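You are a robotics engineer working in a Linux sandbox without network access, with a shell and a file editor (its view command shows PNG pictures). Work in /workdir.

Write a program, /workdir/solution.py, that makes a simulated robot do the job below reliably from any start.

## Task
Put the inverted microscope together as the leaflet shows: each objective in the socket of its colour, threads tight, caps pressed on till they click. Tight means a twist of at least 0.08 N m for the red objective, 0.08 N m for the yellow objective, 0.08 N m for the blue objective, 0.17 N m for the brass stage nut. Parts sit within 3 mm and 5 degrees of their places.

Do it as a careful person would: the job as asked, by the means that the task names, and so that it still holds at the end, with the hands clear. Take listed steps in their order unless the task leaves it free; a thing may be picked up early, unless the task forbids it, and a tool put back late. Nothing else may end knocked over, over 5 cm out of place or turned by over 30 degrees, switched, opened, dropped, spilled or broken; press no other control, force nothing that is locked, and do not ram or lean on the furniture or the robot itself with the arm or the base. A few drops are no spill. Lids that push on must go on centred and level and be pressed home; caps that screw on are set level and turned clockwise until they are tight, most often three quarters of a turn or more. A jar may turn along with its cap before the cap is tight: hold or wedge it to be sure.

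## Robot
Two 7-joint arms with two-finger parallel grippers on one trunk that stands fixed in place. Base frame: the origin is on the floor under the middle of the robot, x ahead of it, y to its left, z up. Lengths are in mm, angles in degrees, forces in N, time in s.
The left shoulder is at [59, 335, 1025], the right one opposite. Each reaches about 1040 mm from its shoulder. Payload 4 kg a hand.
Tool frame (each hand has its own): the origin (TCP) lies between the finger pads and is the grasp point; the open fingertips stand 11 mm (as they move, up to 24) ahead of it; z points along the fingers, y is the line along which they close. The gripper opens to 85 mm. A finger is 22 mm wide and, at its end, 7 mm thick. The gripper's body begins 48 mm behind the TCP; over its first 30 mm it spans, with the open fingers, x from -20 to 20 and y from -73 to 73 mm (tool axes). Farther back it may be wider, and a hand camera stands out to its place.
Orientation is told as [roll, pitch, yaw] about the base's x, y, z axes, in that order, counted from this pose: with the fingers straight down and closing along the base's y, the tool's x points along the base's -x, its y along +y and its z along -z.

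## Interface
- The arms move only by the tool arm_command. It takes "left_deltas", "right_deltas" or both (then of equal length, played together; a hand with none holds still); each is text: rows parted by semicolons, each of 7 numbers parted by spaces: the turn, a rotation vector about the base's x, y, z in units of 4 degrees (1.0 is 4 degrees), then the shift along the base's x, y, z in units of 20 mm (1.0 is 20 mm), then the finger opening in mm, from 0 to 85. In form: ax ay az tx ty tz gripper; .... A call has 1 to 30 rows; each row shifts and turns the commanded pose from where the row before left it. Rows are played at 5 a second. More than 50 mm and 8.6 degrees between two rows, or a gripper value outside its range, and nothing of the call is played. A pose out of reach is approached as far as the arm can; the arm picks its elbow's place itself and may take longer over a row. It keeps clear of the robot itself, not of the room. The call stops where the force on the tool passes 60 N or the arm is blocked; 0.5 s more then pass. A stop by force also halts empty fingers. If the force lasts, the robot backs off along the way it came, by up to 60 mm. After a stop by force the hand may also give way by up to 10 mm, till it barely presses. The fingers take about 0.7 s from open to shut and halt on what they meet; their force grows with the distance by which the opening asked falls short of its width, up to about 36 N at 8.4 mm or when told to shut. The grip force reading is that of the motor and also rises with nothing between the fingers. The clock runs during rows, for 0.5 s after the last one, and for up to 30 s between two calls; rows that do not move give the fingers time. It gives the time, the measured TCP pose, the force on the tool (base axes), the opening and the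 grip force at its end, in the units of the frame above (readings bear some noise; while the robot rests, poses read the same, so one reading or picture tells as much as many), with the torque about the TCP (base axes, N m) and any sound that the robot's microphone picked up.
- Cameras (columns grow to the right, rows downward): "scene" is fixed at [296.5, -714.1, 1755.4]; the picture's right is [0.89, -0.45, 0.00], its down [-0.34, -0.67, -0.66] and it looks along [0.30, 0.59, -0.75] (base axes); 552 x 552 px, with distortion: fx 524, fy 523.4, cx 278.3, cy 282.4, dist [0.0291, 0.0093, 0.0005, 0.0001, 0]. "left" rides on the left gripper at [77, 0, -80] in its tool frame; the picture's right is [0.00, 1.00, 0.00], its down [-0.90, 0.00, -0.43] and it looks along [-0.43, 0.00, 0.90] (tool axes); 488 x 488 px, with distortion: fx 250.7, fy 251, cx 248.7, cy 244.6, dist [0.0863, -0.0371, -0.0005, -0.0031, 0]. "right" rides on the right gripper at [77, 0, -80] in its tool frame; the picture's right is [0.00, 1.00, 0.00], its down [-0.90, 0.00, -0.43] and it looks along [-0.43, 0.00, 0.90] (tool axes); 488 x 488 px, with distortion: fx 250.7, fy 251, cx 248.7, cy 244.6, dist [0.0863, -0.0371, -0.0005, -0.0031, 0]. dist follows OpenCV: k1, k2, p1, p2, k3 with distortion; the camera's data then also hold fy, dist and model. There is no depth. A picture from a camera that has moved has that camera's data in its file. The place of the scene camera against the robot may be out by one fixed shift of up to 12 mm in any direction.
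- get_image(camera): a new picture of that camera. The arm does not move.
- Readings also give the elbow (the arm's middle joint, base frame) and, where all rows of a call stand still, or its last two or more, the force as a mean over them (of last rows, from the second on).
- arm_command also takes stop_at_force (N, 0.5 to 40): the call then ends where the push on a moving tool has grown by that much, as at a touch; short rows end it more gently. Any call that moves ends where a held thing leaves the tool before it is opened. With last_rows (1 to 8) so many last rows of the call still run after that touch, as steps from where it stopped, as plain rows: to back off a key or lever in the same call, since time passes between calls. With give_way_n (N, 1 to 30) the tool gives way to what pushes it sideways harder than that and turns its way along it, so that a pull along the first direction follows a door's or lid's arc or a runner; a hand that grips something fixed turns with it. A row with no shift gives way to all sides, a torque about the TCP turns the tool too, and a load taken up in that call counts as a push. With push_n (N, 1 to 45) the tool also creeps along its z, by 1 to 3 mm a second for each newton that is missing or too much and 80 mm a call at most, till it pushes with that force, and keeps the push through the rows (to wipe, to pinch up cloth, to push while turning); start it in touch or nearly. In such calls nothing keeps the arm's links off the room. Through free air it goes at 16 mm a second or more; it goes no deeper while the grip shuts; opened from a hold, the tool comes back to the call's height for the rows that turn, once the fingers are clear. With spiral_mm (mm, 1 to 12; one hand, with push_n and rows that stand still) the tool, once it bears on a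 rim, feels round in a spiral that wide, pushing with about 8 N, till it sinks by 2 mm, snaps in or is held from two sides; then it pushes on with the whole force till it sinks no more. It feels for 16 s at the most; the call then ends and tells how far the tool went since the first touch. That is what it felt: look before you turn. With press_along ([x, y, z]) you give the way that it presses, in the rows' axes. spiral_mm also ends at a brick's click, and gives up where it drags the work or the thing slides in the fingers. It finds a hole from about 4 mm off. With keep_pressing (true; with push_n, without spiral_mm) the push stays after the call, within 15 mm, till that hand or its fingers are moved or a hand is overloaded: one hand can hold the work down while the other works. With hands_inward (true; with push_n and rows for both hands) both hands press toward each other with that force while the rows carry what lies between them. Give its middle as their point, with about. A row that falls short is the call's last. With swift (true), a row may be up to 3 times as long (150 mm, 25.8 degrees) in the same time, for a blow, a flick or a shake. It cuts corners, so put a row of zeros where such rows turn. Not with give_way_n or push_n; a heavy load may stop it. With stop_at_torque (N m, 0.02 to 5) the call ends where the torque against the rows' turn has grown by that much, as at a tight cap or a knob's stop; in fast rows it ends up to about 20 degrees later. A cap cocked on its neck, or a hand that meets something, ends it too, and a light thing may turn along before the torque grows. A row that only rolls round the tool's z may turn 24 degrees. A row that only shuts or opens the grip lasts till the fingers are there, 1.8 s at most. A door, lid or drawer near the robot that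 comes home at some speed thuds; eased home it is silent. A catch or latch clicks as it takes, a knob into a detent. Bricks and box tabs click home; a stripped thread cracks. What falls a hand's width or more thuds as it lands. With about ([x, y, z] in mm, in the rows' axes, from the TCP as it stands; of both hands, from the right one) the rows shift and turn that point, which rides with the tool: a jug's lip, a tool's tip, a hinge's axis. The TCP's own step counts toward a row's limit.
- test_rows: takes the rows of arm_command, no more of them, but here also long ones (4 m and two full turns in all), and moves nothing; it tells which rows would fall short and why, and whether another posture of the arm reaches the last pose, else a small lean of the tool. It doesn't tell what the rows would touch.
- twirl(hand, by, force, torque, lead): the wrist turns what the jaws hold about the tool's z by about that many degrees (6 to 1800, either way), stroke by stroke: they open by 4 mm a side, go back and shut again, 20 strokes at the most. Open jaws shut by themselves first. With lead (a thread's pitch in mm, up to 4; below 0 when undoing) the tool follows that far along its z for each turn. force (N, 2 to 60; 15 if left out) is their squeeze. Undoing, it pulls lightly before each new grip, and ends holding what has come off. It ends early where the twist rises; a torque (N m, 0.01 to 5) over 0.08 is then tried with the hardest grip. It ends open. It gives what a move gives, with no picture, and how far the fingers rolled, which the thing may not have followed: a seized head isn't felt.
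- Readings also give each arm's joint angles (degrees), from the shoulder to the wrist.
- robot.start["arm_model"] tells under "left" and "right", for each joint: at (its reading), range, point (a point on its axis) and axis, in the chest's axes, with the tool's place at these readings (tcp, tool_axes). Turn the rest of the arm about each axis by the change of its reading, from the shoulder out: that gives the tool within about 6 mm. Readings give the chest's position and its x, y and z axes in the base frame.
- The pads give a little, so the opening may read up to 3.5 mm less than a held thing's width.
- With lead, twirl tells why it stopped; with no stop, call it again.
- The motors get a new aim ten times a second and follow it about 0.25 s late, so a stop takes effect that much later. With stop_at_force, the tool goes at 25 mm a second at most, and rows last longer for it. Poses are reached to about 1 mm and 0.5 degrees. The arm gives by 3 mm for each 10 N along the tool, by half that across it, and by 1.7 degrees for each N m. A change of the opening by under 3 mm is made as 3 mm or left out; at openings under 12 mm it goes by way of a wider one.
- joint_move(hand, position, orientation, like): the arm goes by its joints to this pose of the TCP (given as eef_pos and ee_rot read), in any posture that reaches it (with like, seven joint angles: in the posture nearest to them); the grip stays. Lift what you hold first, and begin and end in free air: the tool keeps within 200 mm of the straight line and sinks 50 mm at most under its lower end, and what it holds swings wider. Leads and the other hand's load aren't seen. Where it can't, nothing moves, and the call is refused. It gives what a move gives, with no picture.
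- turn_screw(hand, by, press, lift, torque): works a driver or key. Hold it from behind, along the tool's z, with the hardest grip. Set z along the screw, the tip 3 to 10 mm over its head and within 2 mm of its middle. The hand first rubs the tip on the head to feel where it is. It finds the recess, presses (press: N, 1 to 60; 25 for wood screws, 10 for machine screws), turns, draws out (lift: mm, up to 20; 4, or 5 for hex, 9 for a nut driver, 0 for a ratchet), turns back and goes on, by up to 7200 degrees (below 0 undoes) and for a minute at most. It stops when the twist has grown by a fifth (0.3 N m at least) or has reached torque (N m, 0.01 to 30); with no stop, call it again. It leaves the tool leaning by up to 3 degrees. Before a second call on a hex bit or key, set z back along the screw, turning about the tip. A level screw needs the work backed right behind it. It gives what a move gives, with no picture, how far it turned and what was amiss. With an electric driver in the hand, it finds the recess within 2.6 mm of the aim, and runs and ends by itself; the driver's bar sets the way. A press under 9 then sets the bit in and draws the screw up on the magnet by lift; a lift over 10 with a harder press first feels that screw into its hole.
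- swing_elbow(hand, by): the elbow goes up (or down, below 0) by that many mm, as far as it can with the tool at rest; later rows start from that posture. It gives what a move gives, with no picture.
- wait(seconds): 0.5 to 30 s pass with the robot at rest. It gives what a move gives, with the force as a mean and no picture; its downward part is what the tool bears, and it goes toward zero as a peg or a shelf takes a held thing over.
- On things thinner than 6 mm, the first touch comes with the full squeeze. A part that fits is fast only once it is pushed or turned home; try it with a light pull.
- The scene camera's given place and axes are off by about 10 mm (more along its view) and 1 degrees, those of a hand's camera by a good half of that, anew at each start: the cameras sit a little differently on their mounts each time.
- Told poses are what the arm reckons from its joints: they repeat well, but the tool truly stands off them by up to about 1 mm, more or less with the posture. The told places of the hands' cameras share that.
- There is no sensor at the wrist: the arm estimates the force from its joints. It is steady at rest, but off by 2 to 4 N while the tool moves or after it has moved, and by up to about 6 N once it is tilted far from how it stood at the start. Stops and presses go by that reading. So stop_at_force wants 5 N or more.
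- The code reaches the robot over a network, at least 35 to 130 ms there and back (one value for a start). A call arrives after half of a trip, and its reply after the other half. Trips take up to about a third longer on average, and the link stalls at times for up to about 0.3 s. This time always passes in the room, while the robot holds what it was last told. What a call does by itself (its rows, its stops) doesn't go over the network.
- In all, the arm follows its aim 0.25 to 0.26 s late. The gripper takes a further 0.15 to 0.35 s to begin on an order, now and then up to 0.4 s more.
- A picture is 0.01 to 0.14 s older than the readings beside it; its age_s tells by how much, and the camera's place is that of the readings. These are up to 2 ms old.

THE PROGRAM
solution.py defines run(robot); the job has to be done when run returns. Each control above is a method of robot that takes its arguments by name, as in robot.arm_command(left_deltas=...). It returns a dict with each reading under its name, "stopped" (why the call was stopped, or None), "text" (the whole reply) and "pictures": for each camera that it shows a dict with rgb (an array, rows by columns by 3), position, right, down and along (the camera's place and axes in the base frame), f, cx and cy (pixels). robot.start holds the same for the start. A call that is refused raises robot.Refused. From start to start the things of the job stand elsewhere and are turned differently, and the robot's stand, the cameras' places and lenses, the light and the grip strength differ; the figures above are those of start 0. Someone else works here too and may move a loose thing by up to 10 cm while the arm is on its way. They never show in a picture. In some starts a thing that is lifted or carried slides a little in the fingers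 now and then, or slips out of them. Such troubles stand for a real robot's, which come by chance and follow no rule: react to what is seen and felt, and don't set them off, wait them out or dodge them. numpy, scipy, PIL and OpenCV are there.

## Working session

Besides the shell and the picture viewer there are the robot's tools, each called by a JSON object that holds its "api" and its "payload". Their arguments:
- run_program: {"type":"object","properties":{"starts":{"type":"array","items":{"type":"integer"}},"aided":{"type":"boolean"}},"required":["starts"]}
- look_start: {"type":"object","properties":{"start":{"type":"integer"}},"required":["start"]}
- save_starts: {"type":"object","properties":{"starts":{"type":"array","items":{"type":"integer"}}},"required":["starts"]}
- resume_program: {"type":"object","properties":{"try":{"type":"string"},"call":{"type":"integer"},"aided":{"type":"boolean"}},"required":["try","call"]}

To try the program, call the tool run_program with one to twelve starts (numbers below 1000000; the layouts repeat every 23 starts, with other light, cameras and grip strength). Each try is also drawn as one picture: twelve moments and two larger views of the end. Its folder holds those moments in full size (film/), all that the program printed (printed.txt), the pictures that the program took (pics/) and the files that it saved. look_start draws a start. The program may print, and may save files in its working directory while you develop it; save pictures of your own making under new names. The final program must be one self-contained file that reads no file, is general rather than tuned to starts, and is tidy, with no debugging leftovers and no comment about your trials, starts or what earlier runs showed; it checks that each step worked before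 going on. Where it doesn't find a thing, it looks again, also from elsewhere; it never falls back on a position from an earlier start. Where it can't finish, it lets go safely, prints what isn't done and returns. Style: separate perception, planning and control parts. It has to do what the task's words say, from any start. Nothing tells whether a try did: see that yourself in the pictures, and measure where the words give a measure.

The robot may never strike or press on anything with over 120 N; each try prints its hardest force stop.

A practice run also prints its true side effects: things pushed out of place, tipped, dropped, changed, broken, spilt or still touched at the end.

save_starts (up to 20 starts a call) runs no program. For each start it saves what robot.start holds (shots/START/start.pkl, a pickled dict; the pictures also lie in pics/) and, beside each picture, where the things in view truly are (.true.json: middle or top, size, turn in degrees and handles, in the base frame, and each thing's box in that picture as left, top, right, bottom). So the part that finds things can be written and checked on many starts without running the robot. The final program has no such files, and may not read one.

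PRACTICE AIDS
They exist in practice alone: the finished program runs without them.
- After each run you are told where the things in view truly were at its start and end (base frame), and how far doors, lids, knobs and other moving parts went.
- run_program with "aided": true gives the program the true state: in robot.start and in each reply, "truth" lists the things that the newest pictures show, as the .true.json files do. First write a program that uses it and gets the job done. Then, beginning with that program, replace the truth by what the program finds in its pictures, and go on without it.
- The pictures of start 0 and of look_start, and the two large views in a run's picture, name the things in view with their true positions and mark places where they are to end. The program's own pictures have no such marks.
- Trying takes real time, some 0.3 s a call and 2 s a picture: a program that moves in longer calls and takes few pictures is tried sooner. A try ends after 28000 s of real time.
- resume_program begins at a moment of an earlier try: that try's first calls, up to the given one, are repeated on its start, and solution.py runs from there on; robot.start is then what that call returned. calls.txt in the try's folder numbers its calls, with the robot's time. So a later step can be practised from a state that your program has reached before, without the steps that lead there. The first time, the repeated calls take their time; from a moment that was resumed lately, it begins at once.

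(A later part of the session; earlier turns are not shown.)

```bash
cd /workdir && cat src/0_head.py src/1_models.py
```

```text
"""Assemble the inverted microscope in the order of its leaflet.

The file has five parts: the models of the kit and of the hand, perception (edge models fitted to
pictures), planning (reach, clearance, grasps and routes), control (arm moves and contact skills)
and the job, which takes the steps one by one and checks each.

Lengths are in mm and angles in degrees. Poses are 4 x 4 matrices in the robot's base frame.
"""
import itertools
import time
from contextlib import suppress
from dataclasses import dataclass, field, replace
from functools import cached_property, lru_cache

import cv2
import numpy as np
from scipy.optimize import least_squares
from scipy.spatial import ConvexHull
from scipy.spatial.distance import cdist
from scipy.spatial.transform import Rotation

# ======================================================================================
# Geometry
# ======================================================================================

X, Y, Z = np.eye(3)
inv = np.linalg.inv
norm = np.linalg.norm

LIGHT, RED, YELLOW, GREEN, BLUE = 1, 2, 3, 4, 5    # paints and picture channels; negated: a lack of it
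DARK, SHADE = -LIGHT, 6                            # SHADE stands for light or dark


def shift(*offset):
    pose = np.eye(4)
    pose[:3, 3] = np.ravel(offset)
    return pose


def turn(vector):
    """The pose turned by a rotation vector."""
    pose = np.eye(4)
    pose[:3, :3] = cv2.Rodrigues(np.radians(np.asarray(vector, float)))[0]
    return pose


def twist(six):
    return shift(six[:3]) @ turn(six[3:])


def apply(pose, points):
    return np.asarray(points, float) @ pose[:3, :3].T + pose[:3, 3]


def about(frame, motion):
    """A motion given in the axes of a frame, as a motion in the outer axes."""
    return frame @ motion @ inv(frame)


def unit(vector):
    return vector / np.sqrt(np.square(vector) @ np.ones(np.shape(vector)[-1]) + 1e-18)[..., None]


def angle(a, b):
    return np.degrees(np.arccos(np.clip(unit(a) @ unit(b), -1, 1)))


def tilt(pose):
    return angle(pose[:3, 2], Z)


def bearing(vector):
    return np.degrees(np.arctan2(vector[1], vector[0]))


def difference(a, b):
    """The shift and the rotation vector that lead from pose a to pose b."""
    return b[:3, 3] - a[:3, 3], Rotation.from_matrix(b[:3, :3] @ a[:3, :3].T).as_rotvec(degrees=True)


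def between(a, b, shares):
    offset, rotation = difference(a, b)
    return [shift(offset * s) @ about(shift(a[:3, 3]), turn(rotation * s)) @ a for s in shares]


def tip_onto(a, b):
    """The shortest turn that takes direction a to direction b."""
    return turn(unit(np.cross(a, b)) * angle(a, b))


@dataclass
class Solid:
    """A box, or a cylinder along z, around the origin of its pose."""
    pose: np.ndarray
    half: np.ndarray
    round: bool = False
    paint: int = LIGHT

    @cached_property
    def ball(self):
        """The middle and the radius of a ball around it."""
        return [*self.pose[:3, 3].tolist(), norm(self.half)]

    def at(self, pose):
        return Solid(pose @ self.pose, self.half, self.round, self.paint)

    def shrunk(self, by):
        return replace(self, half=np.maximum(self.half - by, 1))

    def distance(self, points):
        local = np.abs(self.pose[:3, :3].T @ points.T - (self.pose[:3, 3] @ self.pose[:3, :3])[:, None])
        if self.round:
            local[1], local[0] = np.sqrt(local[0] ** 2 + local[1] ** 2), 0
        over = local - self.half[:, None]
        return np.sqrt((np.maximum(over, 0) ** 2).sum(0)) + np.minimum(over.max(0), 0)

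    def normals(self, points):
        return unit(np.stack([self.distance(points + e) - self.distance(points - e) for e in 0.1 * np.eye(3)], 1))

    def surface(self, spacing):
        axes = [np.linspace(-1, 1, int(2 * h / spacing) + 2) for h in self.half]
        grid = np.stack(np.meshgrid(*axes), -1).reshape(-1, 3)
        grid = grid[np.abs(grid).max(1) == 1]
        if self.round:
            grid[:, :2] = unit(grid[:, :2]) * np.abs(grid[:, :2]).max(1, keepdims=True)
        return apply(self.pose, grid * self.half)


def box(x, y, z, paint=LIGHT):
    spans = np.array([x, y, z], float)
    return Solid(shift(spans.mean(1)), np.abs(spans[:, 1] - spans[:, 0]) / 2, False, paint)


def cylinder(radius, low, high, x=0, y=0, paint=LIGHT):
    return Solid(shift(x, y, (low + high) / 2), np.array([radius, radius, (high - low) / 2]), True, paint)


def gap(points, berths, solids, enough=30):
    """The least distance from points to solids, less the points' berths; at most `enough`."""
    least, berths = enough, np.broadcast_to(berths, len(points))
    balls = np.reshape([solid.ball for solid in solids], (-1, 4))
    bounds = cdist(balls[:, :3], points) - berths
    for i in np.flatnonzero(bounds.min(1) < balls[:, 3] + least):
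        near = bounds[i] < balls[i, 3] + least
        least = (solids[i].distance(points[near]) - berths[near]).min(initial=least)
    return least


# ======================================================================================
# Models
# ======================================================================================

SIGHTS = unit(box(*[(-1, 1)] * 3).surface(0.26))   # directions all round
FAR, ANY, NEAR = 1, 0, -1                          # the side of a face on which its edge shows


@dataclass
class Edges:
    """Sample points on outlines: where, along what, which way is out, and how they show."""
    point: np.ndarray
    along: np.ndarray
    out: np.ndarray
    channel: np.ndarray
    side: np.ndarray

    def at(self, pose):
        axes = pose[:3, :3].T
        return Edges(apply(pose, self.point), self.along @ axes, self.out @ axes, self.channel, self.side)

    def __getitem__(self, chosen):
        return Edges(*(column[chosen] for column in vars(self).values()))

    def __len__(self):
        return len(self.point)


def join(*edges):
    return Edges(*(np.concatenate(columns) for columns in zip(*(vars(e).values() for e in edges))))


def circle(radius, z, channel, side=ANY, x=0, y=0, count=32):
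    angles = np.arange(count) * 2 * np.pi / count
    out = np.stack([np.cos(angles), np.sin(angles), np.zeros(count)], 1)
    return Edges(out * radius + [x, y, z], np.cross(Z, out), out, np.full(count, channel), np.full(count, side))


def line(a, b, out, channel, side=ANY, count=10):
    a, b, each = np.array(a, float), np.array(b, float), np.ones((count, 1))
    points = a + (b - a) * np.linspace(0.1, 0.9, count)[:, None]
    return Edges(points, each * unit(b - a), each * out, np.full(count, channel), np.full(count, side))


def rectangle(x, half_x, half_y, z, channel, side=ANY):
    corners = [np.array([x + i * half_x, j * half_y, z]) for i, j in ((1, -1), (1, 1), (-1, 1), (-1, -1))]
    return join(*(line(corners[i], corners[(i + 1) % 4], out, channel, side)
                  for i, out in enumerate((X, Y, -X, -Y))))


@dataclass
class Grip:
    """Where the pads take a part: between two heights, on a vertical line at x."""
    width: float
    low: float
    high: float
    x: float = 0
    headings: tuple = (0,)
    lean: int = 65           # how far the tool may lean from the part's axis
    squeeze: float = 12      # how much less than its width the jaws are asked for
    give: float = 0          # how much narrower that makes it
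    through: bool = False    # whether one finger goes through a hole in it

    @property
    def shut(self):
        """The opening that is asked for to hold it."""
        return max(self.width - self.squeeze, 0)

    @property
    def wide(self):
        """The opening on the way to the part."""
        return self.width + 16

    @property
    def loose(self):
        """The opening that lets it go."""
        return self.width + 9

    def fits(self, opening):
        return self.width - self.give - 5 < opening < self.width + 4


@dataclass(eq=False)
class Kind:
    """The shape and looks of a part. Its origin is under its middle, z is the way it lifts off."""
    name: str
    solids: list
    edges: Edges
    grips: list = ()         # the best first
    walls: tuple = ()        # (cylinder, channel) pairs whose side outlines show
    marks: tuple = ()        # edges of hollows, which tell which way up it lies
    patches: tuple = ()      # solids within which its skin has another paint
    pallor: float = 0.1      # how surely its light faces still look light in the shade
    two_faced: bool = False  # whether it looks all but the same either way up
    opaque: bool = False     # whether its own solids are taken to hide some of its edges
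    symmetry: int = 0        # how many headings look alike; 0 for a round part
    entry: float = 0         # how far above its seat it first meets its partner
    level: float = 0         # the height of its foot above the bench where it is kept
    sag: float = 0           # how far the play of its socket lets it lean toward -x
    stand: tuple = ()        # the solids of what it is kept on
    lift: float = 24         # how far it has to rise straight from where it is kept
    fastening: str = "set"   # "set", "screw" or "click"
    drag: float = 0          # the force that it takes to slide it up to its fastening, in N
    travel: float = 0        # how far it sinks while it is fastened
    rim: float = 0           # the opening at which the fingertips bear on its top

    @cached_property
    def height(self):
        return self.hull[:, 2].max()

    @cached_property
    def radius(self):
        return norm(self.hull[:, :2], axis=1).max()

    @cached_property
    def middle(self):
        """Its centre of gravity, roughly."""
        return np.average([s.pose[:3, 3] for s in self.solids], 0, [s.half.prod() for s in self.solids])

    @cached_property
    def hull(self):
        """Points all over its solids, their corners included."""
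        return np.vstack([solid.surface(max(solid.half) / 4) for solid in self.solids])

    @cached_property
    def skin(self):
        """Points scattered over its outside, their paints, and how well each shows from each of the SIGHTS."""
        sizes, pieces = np.array([np.sqrt(s.half @ np.roll(s.half, 1)) for s in self.solids]), []
        for solid, share in zip(self.solids, sizes / sizes.sum()):
            points = np.random.default_rng(0).choice(solid.surface(1.5), int(360 * share))
            above = points + solid.normals(points)
            points = points[np.min([other.distance(above) for other in self.solids], 0) > 0]
            paints = np.full(len(points), solid.paint)
            for patch in self.patches:
                paints[patch.distance(points) < 0] = patch.paint
            rays = (points[:, None, None] + SIGHTS[:, None] * np.arange(3, 70, 5)[:, None]).reshape(-1, 3)
            room = np.min([other.distance(rays) for other in self.solids], 0).reshape(len(points), len(SIGHTS), -1)
            pieces.append((points, paints, np.clip(solid.normals(points) @ SIGHTS.T + 0.1, 0, 0.5) * (room.min(2) > -1)))
        return [np.concatenate(column) for column in zip(*pieces)]

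    @cached_property
    def soles(self):
        """For each side that it can rest on, the way from its middle to the ground."""
        faces = np.unique(ConvexHull(self.hull - self.middle).equations.round(4), axis=0)
        feet = -faces[:, 3:] * faces[:, :3]
        feet = feet[(feet @ faces[:, :3].T + faces[:, 3]).max(1) < 0.05]
        if not self.symmetry:
            feet = [np.array([s * norm(foot[:2]), 0, foot[2]]) for foot in feet for s in (1, -1)]
        return [foot for i, foot in enumerate(feet) if all(angle(foot, other) > 12 for other in feet[:i])]

    @property
    def footings(self):
        """The soles from which it is taken to its place: its foot, if it can stand on that."""
        return [sole for sole in self.soles if angle(sole, -Z) < 1] or self.soles

    def flipped(self, pose):
        """A pose turned end over end."""
        return pose @ about(shift(self.middle), turn(180 * Y))

    def resting(self, sole):
        """Its pose on such a side, with its middle over the origin."""
        return shift(0, 0, norm(sole)) @ tip_onto(sole + 1e-6 * X, -Z) @ shift(-self.middle)


BENCH = 900                  # nominal height of the bench top
AXIS = 33                    # the optical axis lies this far behind the turret's middle
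SOCKETS = {RED: (0, 33), YELLOW: (33, 0), BLUE: (0, -33), DARK: (-33, 0)}
RACK = box((-100, 100), (-22, 22), (-6.5, 4))    # around the middle of the four feet that stand in it
TUBES = [shift(-46.3, y, 71.3) @ turn(-40 * Y) for y in (31, -31)]

BASE = Kind(
    "microscope base",
    [box((-140, 160), (-85, 85), (0, 58)), box((-137, -79), (-48, 48), (58, 96)),
     box((-123, -93), (-25, 25), (96, 105)), box((112, 156), (-28, 28), (58, 113.5)),
     *(cylinder(r, -y, y, paint=DARK).at(shift(-60, 0, 35) @ turn(90 * X)) for r, y in ((22, 100), (12, 113))),
     box((95, 127), (-114, 114), (0, 35)),
     cylinder(50, 58, 70.5, paint=DARK), *(cylinder(14, 70, 76, *at, paint) for paint, at in SOCKETS.items()),
     *(cylinder(r, 58, top, AXIS, y) for y in (70, -70) for r, top in ((9, 128), (3, 146.5)))],
    join(*(circle(r, 76, sign * colour, ANY, *SOCKETS[colour])
           for colour in (RED, YELLOW, BLUE) for r, sign in ((13.8, 1), (7.85, -1))),
         circle(49.4, 70.5, DARK, FAR, count=48),
         rectangle(134, 12.1, 16.1, 113.5, DARK), rectangle(134, 22.2, 28.2, 113.5, LIGHT, FAR)),
    symmetry=1)


def objective(name, colour, height):
    return Kind(
        name, [cylinder(7.5, 0, 4, paint=YELLOW), cylinder(12, 4, 14, paint=SHADE),
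               cylinder(11.5, 14, height - 6, paint=colour), cylinder(11.5, height - 6, height - 4),
               cylinder(6, height - 1, height)],
        join(circle(3.2, height, DARK), circle(11.5, height - 5.7, -colour, NEAR), circle(11.55, 14.1, colour, NEAR)),
        [Grip(23, height - 17, height - 4)], walls=((cylinder(11.5, 14, height - 10), colour),),
        marks=(circle(3.2, height, DARK),), entry=4, level=6.5, fastening="screw", travel=3)


def tube_foot(tube):
    """The far end of the ellipse in which an eyepiece tube leaves the top of the head."""
    rim, axis = circle(14.5, 0, DARK).at(tube), tube[:3, 2]
    rim = rim[rim.out[:, 0] > 0.3]
    rim.point -= np.outer(rim.point[:, 2] - 43.4, axis / axis[2])
    rim.along -= np.outer(rim.along[:, 2], axis / axis[2])
    rim.out = np.cross(unit(rim.along), Z)
    return rim


OBJECTIVES = {RED: objective("red objective", RED, 32.8),
              YELLOW: objective("yellow objective", YELLOW, 41.8),
              BLUE: objective("blue objective", BLUE, 48.8)}
STOPPER = Kind("black socket stopper", [cylinder(7.5, 0, 4, paint=DARK), cylinder(11.4, 4, 19, paint=DARK)],
               join(circle(11.3, 19, DARK, FAR), circle(11.2, 4.7, DARK, NEAR)), [Grip(22.5, 7.5, 19)],
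               walls=((cylinder(11.3, 5, 19), DARK),), entry=4, level=6.5, fastening="click", travel=1.3)
PLATE = Kind(
    "stage plate",
    [box((-55, 55), (-92, 92), (0, 7)), *(box((s * 45.8, s * 55), (-44.2, 44.2), (7, 21.5), DARK) for s in (1, -1))],
    join(circle(19.85, 7, DARK), *(circle(3.5, 7, DARK, y=y, count=12) for y in (70, -70)),
         *(line((-55, s * 92, 7), (55, s * 92, 7), s * Y, LIGHT, FAR, 16) for s in (1, -1)),
         *(line((s * 55, t * 52, 7), (s * 55, t * 92, 7), s * X, LIGHT, FAR) for s in (1, -1) for t in (1, -1)),
         *(line((s * 45.8, -44, z), (s * 45.8, 44, z), -s * X, DARK, side)
           for s in (1, -1) for z, side in ((21.5, FAR), (7, NEAR)))),
    [Grip(35, -6, 21.5, -37.5, (90, -90), 30, through=True), Grip(9.9, 8.2, 21.5, -50.3, (90, -90))],
    marks=tuple(circle(r, z, SHADE, y=y, count=int(r) + 8)
                for z in (0, 7) for r, y in ((19.85, 0), (3.5, 70), (3.5, -70))),
    symmetry=2, entry=18.5,
    level=14.2, stand=(box((-50, 50), (-68, 68), (-14, -10), BLUE),
                       *(box((-50, 50), (s * 39, s * 51), (-10, 0), BLUE) for s in (1, -1))))
NUT = Kind("brass stage nut", [cylinder(8, 0, 4, paint=YELLOW), cylinder(12.5, 4, 16, paint=YELLOW)],
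           join(circle(12.35, 16, YELLOW), circle(3, 16, -YELLOW, count=16)), [Grip(24.5, 4, 16)],
           marks=(circle(3, 0, DARK), circle(3, 16, DARK)), entry=11.5, fastening="screw", travel=6)
RING = Kind("blue dish ring", [cylinder(19.5, 0, 4.7, paint=BLUE), cylinder(26, 4.7, 15.4, paint=BLUE)],
            join(circle(26, 15.4, BLUE, FAR, count=48), circle(26, 4.7, BLUE, NEAR), circle(11.56, 11.5, -BLUE)),
            [Grip(52, 6.5, 15.4)], marks=(circle(18.6, 15.4, SHADE), circle(11.6, 0, -BLUE)),
            patches=(cylinder(11.6, -1, 17, paint=SHADE),), entry=4.7)
DISH = Kind("pink culture dish", [cylinder(18, 0, 13)],
            join(circle(18.1, 13, LIGHT, FAR), circle(18, 0, LIGHT, NEAR),
                 circle(16, 7, RED, FAR), circle(16.2, 13, RED, NEAR)),
            [Grip(36, 5.2, 13, squeeze=4.5)], marks=(circle(16, 13, SHADE),),
            patches=(cylinder(12, 7, 14, paint=RED),), entry=4)
HEAD = Kind(
    "binocular head",
    [box((-28, 28), (-48, 48), (0, 43.4)), cylinder(14.4, 43, 60.7, 11.2, paint=DARK),
     *(cylinder(15, -45, 0, paint=DARK).at(tube) for tube in TUBES)],
    join(*(line((27.9, s * 16, 43.4), (27.9, s * 47, 43.4), X, LIGHT, FAR) for s in (1, -1)),
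         *(line((-5, s * 47.7, 43.4), (27, s * 47.7, 43.4), s * Y, LIGHT, FAR) for s in (1, -1)),
         line((-27.9, -14, 43.4), (-27.9, 14, 43.4), -X, LIGHT, FAR),
         circle(14.4, 43.4, DARK, NEAR, 11.2), *(tube_foot(tube) for tube in TUBES),
         *(circle(12.1, 0, DARK, count=20).at(tube) for tube in TUBES)),
    [Grip(56, 28, 86, 0, (90, -90), 10), Grip(28.8, 45.5, 60.7, 11.2, (90, -90, 60, -60, 120, -120), 35)],
    marks=(rectangle(0, 15.3, 25.3, 0, DARK),), symmetry=1, entry=8, lift=50)
EYEPIECE = Kind("eyepiece", [cylinder(11.5, 0, 22), cylinder(15.5, 22, 46), cylinder(12.5, 46, 51.7)],
                join(circle(8.7, 51.7, BLUE), circle(8.7, 51.7, DARK, count=16)), [Grip(30.5, 28, 46)],
                marks=(circle(8.7, 51.7, BLUE),), patches=(cylinder(8.7, 51, 52, paint=BLUE),), entry=22)
CAP = Kind("red cap", [cylinder(15.1, 0, 13.6, paint=RED)],
           join(circle(15.1, 13.6, RED, FAR), circle(15.1, 0.5, RED, NEAR)), [Grip(30, 2, 13.6)],
           marks=(circle(12.2, 0, DARK),), entry=8.3, fastening="click", travel=1.2)
EYECUP = Kind("grey eyecup", [cylinder(17.5, 0, 14.7)],
              join(circle(17.66, 14.55, LIGHT), circle(13.1, 12.7, DARK)), [Grip(35, 2, 14.7, squeeze=10, give=9)],
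              marks=(circle(13.1, 0, DARK, FAR), circle(13.1, 13.4, DARK), circle(15.1, 14.7, DARK)),
              patches=(cylinder(13, -1, 16, paint=SHADE),), two_faced=True,
              entry=6, fastening="click", drag=6, travel=1.2, rim=22)
PILLAR = Kind(
    "lamp pillar",
    [box((-12, 12), (-16, 16), (0, 50), SHADE), box((-15, 15), (-20, 20), (50, 179)),
     box((-75, 0), (-19, 19), (157, 179)), cylinder(28, 162, 179, -101)],
    join(circle(28.3, 179, LIGHT, FAR, -101, count=48)[7:42], circle(17.15, 179, DARK, ANY, -101),
         line((15.3, -20, 178.7), (15.3, 20, 178.7), X, LIGHT, FAR, 14),
         *(line((a, s * y, 178.6), (b, s * y, 178.6), s * Y, LIGHT, FAR)
           for s in (1, -1) for a, b, y in ((-75, -15, 19.2), (-15, 13, 20.1)))),
    [Grip(38, 158, 179, -34, lean=70)], marks=tuple(circle(17.15, z, DARK, x=-101) for z in (162, 179)),
    pallor=1, symmetry=1, entry=50,
    level=4, sag=0.5, stand=(box((-29, 29), (-33, 33), (0, 50)), box((-110, 44), (-44, 44), (-4, 0))), lift=62)
CONDENSER = Kind("condenser", [cylinder(16.7, 0, 37.5), cylinder(24.8, 37.5, 52), cylinder(20, 52, 56)],
                 join(circle(11.6, 52.1, BLUE), circle(24.9, 51.8, LIGHT, FAR)), [Grip(49.5, 38, 52)],
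                 marks=(circle(11.6, 54, BLUE),), patches=(cylinder(11.6, 52, 57, paint=BLUE),), entry=37)
FILTER = Kind("green filter", [cylinder(16, 0, 13, paint=GREEN)], circle(15.9, 13, GREEN), [Grip(32, 5, 13)],
              two_faced=True, entry=4)
LAMP = Kind("lamp house", [cylinder(25, 0, 45.3)],
            join(circle(25, 45.3, LIGHT, FAR, count=48), circle(25, 41.4, LIGHT, NEAR, count=48),
                 circle(25, 0.5, LIGHT, NEAR)),
            [Grip(50, 22, 45)], marks=(circle(20.3, 0, DARK),), patches=(cylinder(26, 26, 41, paint=DARK),),
            entry=13, fastening="click", travel=1.2)

UNSEEN = box((-200, 200), (-550, 550), (0, 180))
BENCH_TOP = box((-200, 600), (-1500, 1500), (-100, -10))     # in the frame of the microscope's base
EASEL = box((0, 300), (-380, 380), (0, 420)).at(turn(28 * Y))    # the leaflet, from the middle of its lower edge
EASEL_AT = shift(140, 300, 0)                                # as near to the base as it may stand


@dataclass(eq=False)
class Thing:
    """A part of the kit: where it is, and where it belongs on its parent."""
    kind: Kind
    parent: "Thing" = None
    seat: np.ndarray = None
    pose: np.ndarray = None
    home: np.ndarray = None                      # where it was last found standing as it is kept
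    trail: np.ndarray = None                     # its last known pose, while it is lost
    misses: list = field(default_factory=list)   # poses in which it seemed to lie, but was not got hold of
    fumbles: list = field(default_factory=list)  # poses of the tool in the grasps that came to nothing
    setbacks: int = 0
    examined: bool = False                       # whether its pose is known from a look all round
    done: bool = False
    views: list = field(default_factory=list)    # pictures of it in its final place

    @property
    def solids(self):
        return [] if self.pose is None else [s.at(self.pose) for s in self.kind.solids]

    @property
    def place(self):
        """Its pose in the finished microscope."""
        return (self.parent.pose if self.parent.done else self.parent.place) @ self.seat

    def within(self, height):
        """Whether it stands squarely in its place, or at most that high over it."""
        if self.pose is None:
            return False
        local = inv(self.place) @ self.pose
        return norm(local[:2, 3]) < 3.5 and -3.5 < local[2, 3] < height and tilt(local) < 8

    @property
    def engaged(self):
        return self.within(self.kind.entry + 2)

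    @property
    def up(self):
        """The way in which it lifts off: along the axis of its place while it may be caught there."""
        offset = apply(self.pose, self.kind.middle) - apply(self.place, self.kind.middle)
        return self.place[:3, 2] if norm(offset) < self.kind.entry + 20 else Z

    def doubt(self, pose):
        """How much less a sighting is worth for the misses at that spot."""
        return 0.06 * sum(norm((pose - miss)[:3, 3]) < 15 for miss in self.misses)

    def wariness(self, grasp):
        """How much more a grasp costs for the times that one like it came to nothing."""
        differences = (difference(self.pose @ grasp, tool) for tool in self.fumbles)
        return 10 * sum(norm(offset) < 12 and norm(rotation) < 25 for offset, rotation in differences)

    def lose(self):
        if self.pose is not None:
            self.trail, self.pose, self.examined = self.pose, None, False


def leaflet():
    """The base, and the parts in the order in which they go on."""
    base = Thing(BASE, done=True)
    turret = [Thing(STOPPER, base, shift(*SOCKETS[DARK], 72.5))]
    turret += [Thing(kind, base, shift(*SOCKETS[colour], 72.5)) for colour, kind in OBJECTIVES.items()]
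    plate = Thing(PLATE, base, shift(AXIS, 0, 128))
    nuts = [Thing(NUT, base, shift(AXIS, y, 135.7)) for y in (-70, 70)]
    ring = Thing(RING, plate, shift(0, 0, 3.1))
    dish = Thing(DISH, ring, shift(0, 0, 12))
    head = Thing(HEAD, base, shift(-108, 0, 96))
    eyepieces = [Thing(EYEPIECE, head, tube @ shift(0, 0, -22)) for tube in TUBES]
    caps = [Thing(CAP, head, shift(11.2, 0, 52.4))] + [Thing(EYECUP, e, shift(0, 0, 46)) for e in eyepieces]
    pillar = Thing(PILLAR, base, shift(134, 0, 64))
    condenser = Thing(CONDENSER, pillar, shift(-101, 0, 142))
    top = [Thing(FILTER, condenser, shift(0, 0, 52)), Thing(LAMP, condenser, shift(0, 0, 52))]
    return base, [*turret, plate, *nuts, ring, dish, head, *eyepieces, *caps, pillar, condenser, *top]


SHOULDERS = {"left": np.array([59, 335, 1025.]), "right": np.array([59, -335, 1025.])}
UPPER_ARM, FOREARM, HAND = 420.8, 314.4, 309.5
CAMERA = shift(77, 0, -80) @ turn(-25.4 * Y) @ turn(90 * Z)    # in the tool's frame
PALM = box((-20, 20), (-42, 42), (-90, -48))
OPEN = 85
PAD = 11                                                       # half a finger's width


def fingertip(opening):
    """How far the fingertips stand ahead of the TCP."""
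    return 11 + 57.15 * (np.sqrt(1 - (opening / 114.3 - 0.096) ** 2) - 0.763)


def finger_solids(opening):
    """Both fingers with their links, in the tool's frame, each with the berth it is given."""
    tip, y = fingertip(opening), opening / 2
    knuckle, pivot = np.array([0, y + 22, tip - 44]), np.array([0, 64, -88])
    link = shift(knuckle) @ tip_onto(Z, pivot - knuckle)
    finger = [(box((-PAD, PAD), (y, y + 7), (tip - 44, tip)), 0),
              (box((-8, 8), (y + 7, y + 13.5), (tip - 40, tip - 7)), 1),
              (box((-8, 8), (y + 7, y + 26), (tip - 50, tip - 38)), 2),
              (box((-14, 14), (y + 1, y + 15), (tip - 70, tip - 46)), 1),
              (box((-10, 10), (-6, 6), (0, norm(pivot - knuckle))).at(link), 3)]
    return finger + [(solid.at(turn(180 * Z)), berth) for solid, berth in finger]


@lru_cache(maxsize=None)
def hand_points(opening):
    """Points on the hand's skin in the tool's frame, and the berth that each is given."""
    body = [PALM, cylinder(40, -150, -90), cylinder(48, -350, -150),
            box((-22, 22), (-14, 14), (-35, 4)).at(CAMERA), box((40, 85), (-48, 48), (-205, -145))]
    skins = [(solid.surface(6), berth) for solid, berth in finger_solids(opening)]
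    skins += [(solid.surface(20), 10) for solid in body]
    return np.vstack([p for p, _ in skins]), np.concatenate([np.full(len(p), b) for p, b in skins])
```

```bash
cd /workdir && cat dev/hook.py && cat dev/wild.py && cat dev/ed.py
```

```text
# ---------------------------------------------------------------- development harness
import pickle, time, traceback, os, copy
np.set_printoptions(precision=2, suppress=True, linewidth=200)
NOTES = []; T00 = time.time(); LIMIT = 4200
def note(*a):
    NOTES.append(' '.join(['  '] + [('%.2f' % v if isinstance(v, (float, np.floating)) else str(v)) for v in a]))
class Spy:
    def __init__(s, robot):
        s.r = robot; s.start = robot.start; s.Refused = robot.Refused; s.n = 0; s.pics = []; s.log = []; s.last = robot.start; s.tag = ''; s.truth = None
    def __getattr__(s, name):
        def call(**kw):
            s.n += 1
            if time.time() - T00 > LIMIT: print('TIME LIMIT'); raise Enough
            o = getattr(s.r, name)(**kw)
            if name == 'get_image':
                p = o['pictures'][kw['camera']]
                s.pics.append(dict(p, cam=kw['camera'], n=s.n, tag=s.tag, truth=o.get('truth'), state={k: v for k, v in s.last.items() if k not in ('pictures', 'text')}))
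                s.truth = o.get('truth'); s.log.append('%d picture %s' % (s.n, kw['camera']))
            else:
                s.last = o; h = kw.get('hand') or ('right' if 'right_deltas' in kw else 'left')
                ex = {k: v for k, v in o.items() if not k.startswith(('left', 'right', 'chest', 'stops so')) and k not in ('text', 't', 'truth', 'pictures') and v is not None}
                s.log.append(' '.join(map(str, [s.n, o['t'], h[0], kw.get(h + '_deltas', '').count(';') + 1, {k: v for k, v in kw.items() if 'deltas' not in k and k not in ('position', 'orientation', 'like', 'press_along')} or '', o[h + '_eef_pos'], o[h + '_ee_rot'], 'F', o[h + '_ft_force'], 'T', o[h + '_wrist_torque'], 'w', o[h + '_gripper_width'], o[h + '_finger_force'], 'q', [int(v) for v in o[h + '_joint angles']], ex or ''])).replace(', ', ','))
                snd = {k: v for k, v in ex.items() if k != 'stopped' and 'as much as was asked' not in str(v) and 'torque grew' not in str(v)}
                if snd: note('   !', s.n, str(snd)[:200])
            return o
        return call
_vi = View.__init__
def _init(s, picture, mount, tool=None, opening=OPEN):
    _vi(s, picture, mount, tool, opening); s.args = (dict(picture), tool, opening)
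View.__init__ = _init
def dump(job):
    side = lambda v: [a.side for a in job.arms.values() if a.mount is v.mount][0]
    return dict(n=job.robot.n, arms={k: (a.aim.copy(), a.opening, a.mount.copy(), {x: y for x, y in a.reading.items() if x != 'pictures'}) for k, a in job.arms.items()},
                things=[(copy.copy(t.pose), t.done, [(side(v), v.args) for v in t.views]) for t in [job.base, *job.parts]],
                album=[(side(v), v.args) for v in job.album], homes=[t.home for t in job.parts], easel=job.easel, fixtures=[(s.pose, s.half, s.round, s.paint) for s in job.fixtures])
def restore(job, d):
    for k, (aim, op, m, rd) in d['arms'].items():
        a = job.arms[k]; a.aim, a.opening, a.reading = aim, op, rd; a.mount[:] = m
    for t, (pose, done, vs) in zip([job.base, *job.parts], d['things']):
        t.pose, t.done, t.views = pose, done, [View(a[0], job.arms[s].mount, *a[1:]) for s, a in vs]
    for t, h in zip(job.parts, d.get('homes', [])): t.home = h; t.trail = h if t.pose is None else None
    job.fixtures = [BENCH_TOP.at(job.base.pose)]; job.easel = d.get('easel', job.base.pose @ shift(205, 300, 0)); job.surveys = 1
    job.album = [View(a[0], job.arms[s].mount, *a[1:]) for s, a in d.get('album', [])]
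    job.robot.n = d['n']
GO_ON = False; RESUME = None; LAST = 99; SKIP = ()
_run, _install, _stock, _ai = run, install, Workshop.take_stock, next_step
STATES = {}
class Enough(BaseException): pass
def next_step(job, part):
    STATES[('call', job.robot.n)] = dump(job); note('step at call', job.robot.n); return _ai(job, part)
_ex = Workshop.examine
def true_of(job, part, pics):
    K = part.kind; c = apply(part.pose, (K.hull.max(0) + K.hull.min(0)) / 2)
    T = [t for p in pics for t in p['truth'] or [] if t['name'].replace('port ', '') == K.name]
    if T:
        t = min(T, key=lambda t: norm(c - t['centre'])); note('  TRUE tilt', t['tilt'], 'err', (c - t['centre']).round(1))
def _examine(job, part):
    k = len(job.robot.pics); d = dump(job); m = _ex(job, part); true_of(job, part, job.robot.pics[k:])
    STATES[('exam', job.robot.n)] = dict(d, part=job.parts.index(part), pose=part.pose.copy(), merit=m, pics=[p['n'] for p in job.robot.pics[k:]]); note('  exam', job.robot.n); return m
Workshop.examine = _examine
_tr = Workshop.trace
def _trace(job, part, views):
    STATES[('trace', job.robot.n)] = dict(dump(job), part=job.parts.index(part), trail=part.trail, pics=[p['n'] for p in job.robot.pics if any(v.rgb is p['rgb'] for v in views)]); note('trace', part.kind.name, job.robot.n); _tr(job, part, views)
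Workshop.trace = _trace
def install(job, part):
    i = job.parts.index(part)
    if part.done: return
    STATES.setdefault(i, dump(job))
    if i > LAST: raise Enough
    if i in SKIP: part.done = True; return
    job.robot.tag = '%d %s' % (i, part.kind.name); job.robot.log.append('== ' + job.robot.tag)
    NOTES.append('== %d %s call %d t %s' % (i, part.kind.name, job.robot.n, job.robot.last.get('t')))
    if getattr(part.parent, 'failed', 0): part.failed = part.done = True; return
    try: _install(job, part)
    except Setback:
        if not GO_ON: raise
        part.failed = part.done = True; note('FAILED'); return
    T = [t for t in job.robot.truth or [] if t['name'].replace('port ', '') == part.kind.name]
    if T and part.pose is not None:
        c = apply(part.pose, ({HEAD: -15.7, PILLAR: -57}.get(part.kind, 0), 0, part.kind.height / 2)); t = min(T, key=lambda t: norm(c - t['centre']))
        note('TRUTH', apply(inv(job.base.pose), t['centre']).round(1), 'tilt', t['tilt'], 'yaw', t['yaw'], 'err', (c - t['centre']).round(1))
def stock(job):
    global JOB
    JOB = job
    if RESUME: restore(job, RESUME)
    else:
        _stock(job); note('mounts', *[a.mount for a in job.arms.values()], job.base.pose[:3, 3], bearing(job.base.pose[:, 0]))
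Workshop.take_stock = stock
def run(robot):
    T0 = time.time(); spy = Spy(robot)
    try: _run(spy)
    except Enough: pass
    except Exception: print("\n".join(l for l in traceback.format_exc().split("\n") if "^^" not in l)[-420:])
    finally:
        note('END t', spy.last.get('t'), 'real', int(time.time() - T0), 'cpu', int(time.process_time()), 'MB', __import__('resource').getrusage(0).ru_maxrss // 1024, 'calls', spy.n, 'pics', len(spy.pics))
        open('notes.txt', 'w').write('\n'.join(NOTES) + '\n'); open('log.txt', 'w').write('\n'.join(spy.log) + '\n')
        STATES['end'] = dump(JOB); pickle.dump((spy.pics, STATES), open('all.pkl', 'wb'))
# opens the jaws at a random moment of the real lift/carry/hover of some parts
_work, _move, _inst2 = Fitting.work, Arm.move, _install
PLAN = dict(todo=None, phase=None)
def _install(job, part):
    if PLAN['todo'] is None:
        PLAN['rng'] = rng = np.random.default_rng(int(abs(job.base.pose[1, 3]) * 1000) + SEED)
        PLAN['todo'] = set(int(v) for v in rng.choice(POOL, min(COUNT, len(POOL)), replace=False)); print('drops', sorted(PLAN['todo']))
    _inst2(job, part)
def work(s):
    i = s.shop.parts.index(s.part); take = s.take
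    def t():
        v = take()
        if i in PLAN['todo']: PLAN['todo'].discard(i); PLAN['phase'] = int(PLAN['rng'].choice(3, p=PHASES))
        return v
    s.take = t
    try: _work(s)
    finally: PLAN['phase'] = None
def move(arm, poses):
    if PLAN['phase'] is None: return _move(arm, poses)
    PLAN['phase'] -= 1
    if PLAN['phase'] >= 0: return _move(arm, poses)
    PLAN['phase'] = None; k = int(PLAN['rng'].integers(1, len(poses) + 1)); shut = arm.opening
    _move(arm, poses[:k]); arm.play([min(arm.width + 14, 85)] * 5); arm.jaws(shut)
    note('drop at', k, 'of', len(poses), arm.pose[:3, 3])
    raise Setback('dropped on purpose')
Fitting.work, Arm.move = work, move
GO_ON = True; ATTEMPTS = 5; SEED = 0; POOL = range(19); COUNT = 4; PHASES = (.15, .7, .15)
def sub(f,a,b):
    f='/workdir/src/'+{'h':'0_head','m':'1_models','p':'2_perception','l':'3_planning','c':'4_control','j':'5_job'}[f]+'.py' if len(f)==1 else f
    s=open(f).read();assert s.count(a)==1,(f,a,s.count(a));open(f,'w').write(s.replace(a,b))
```

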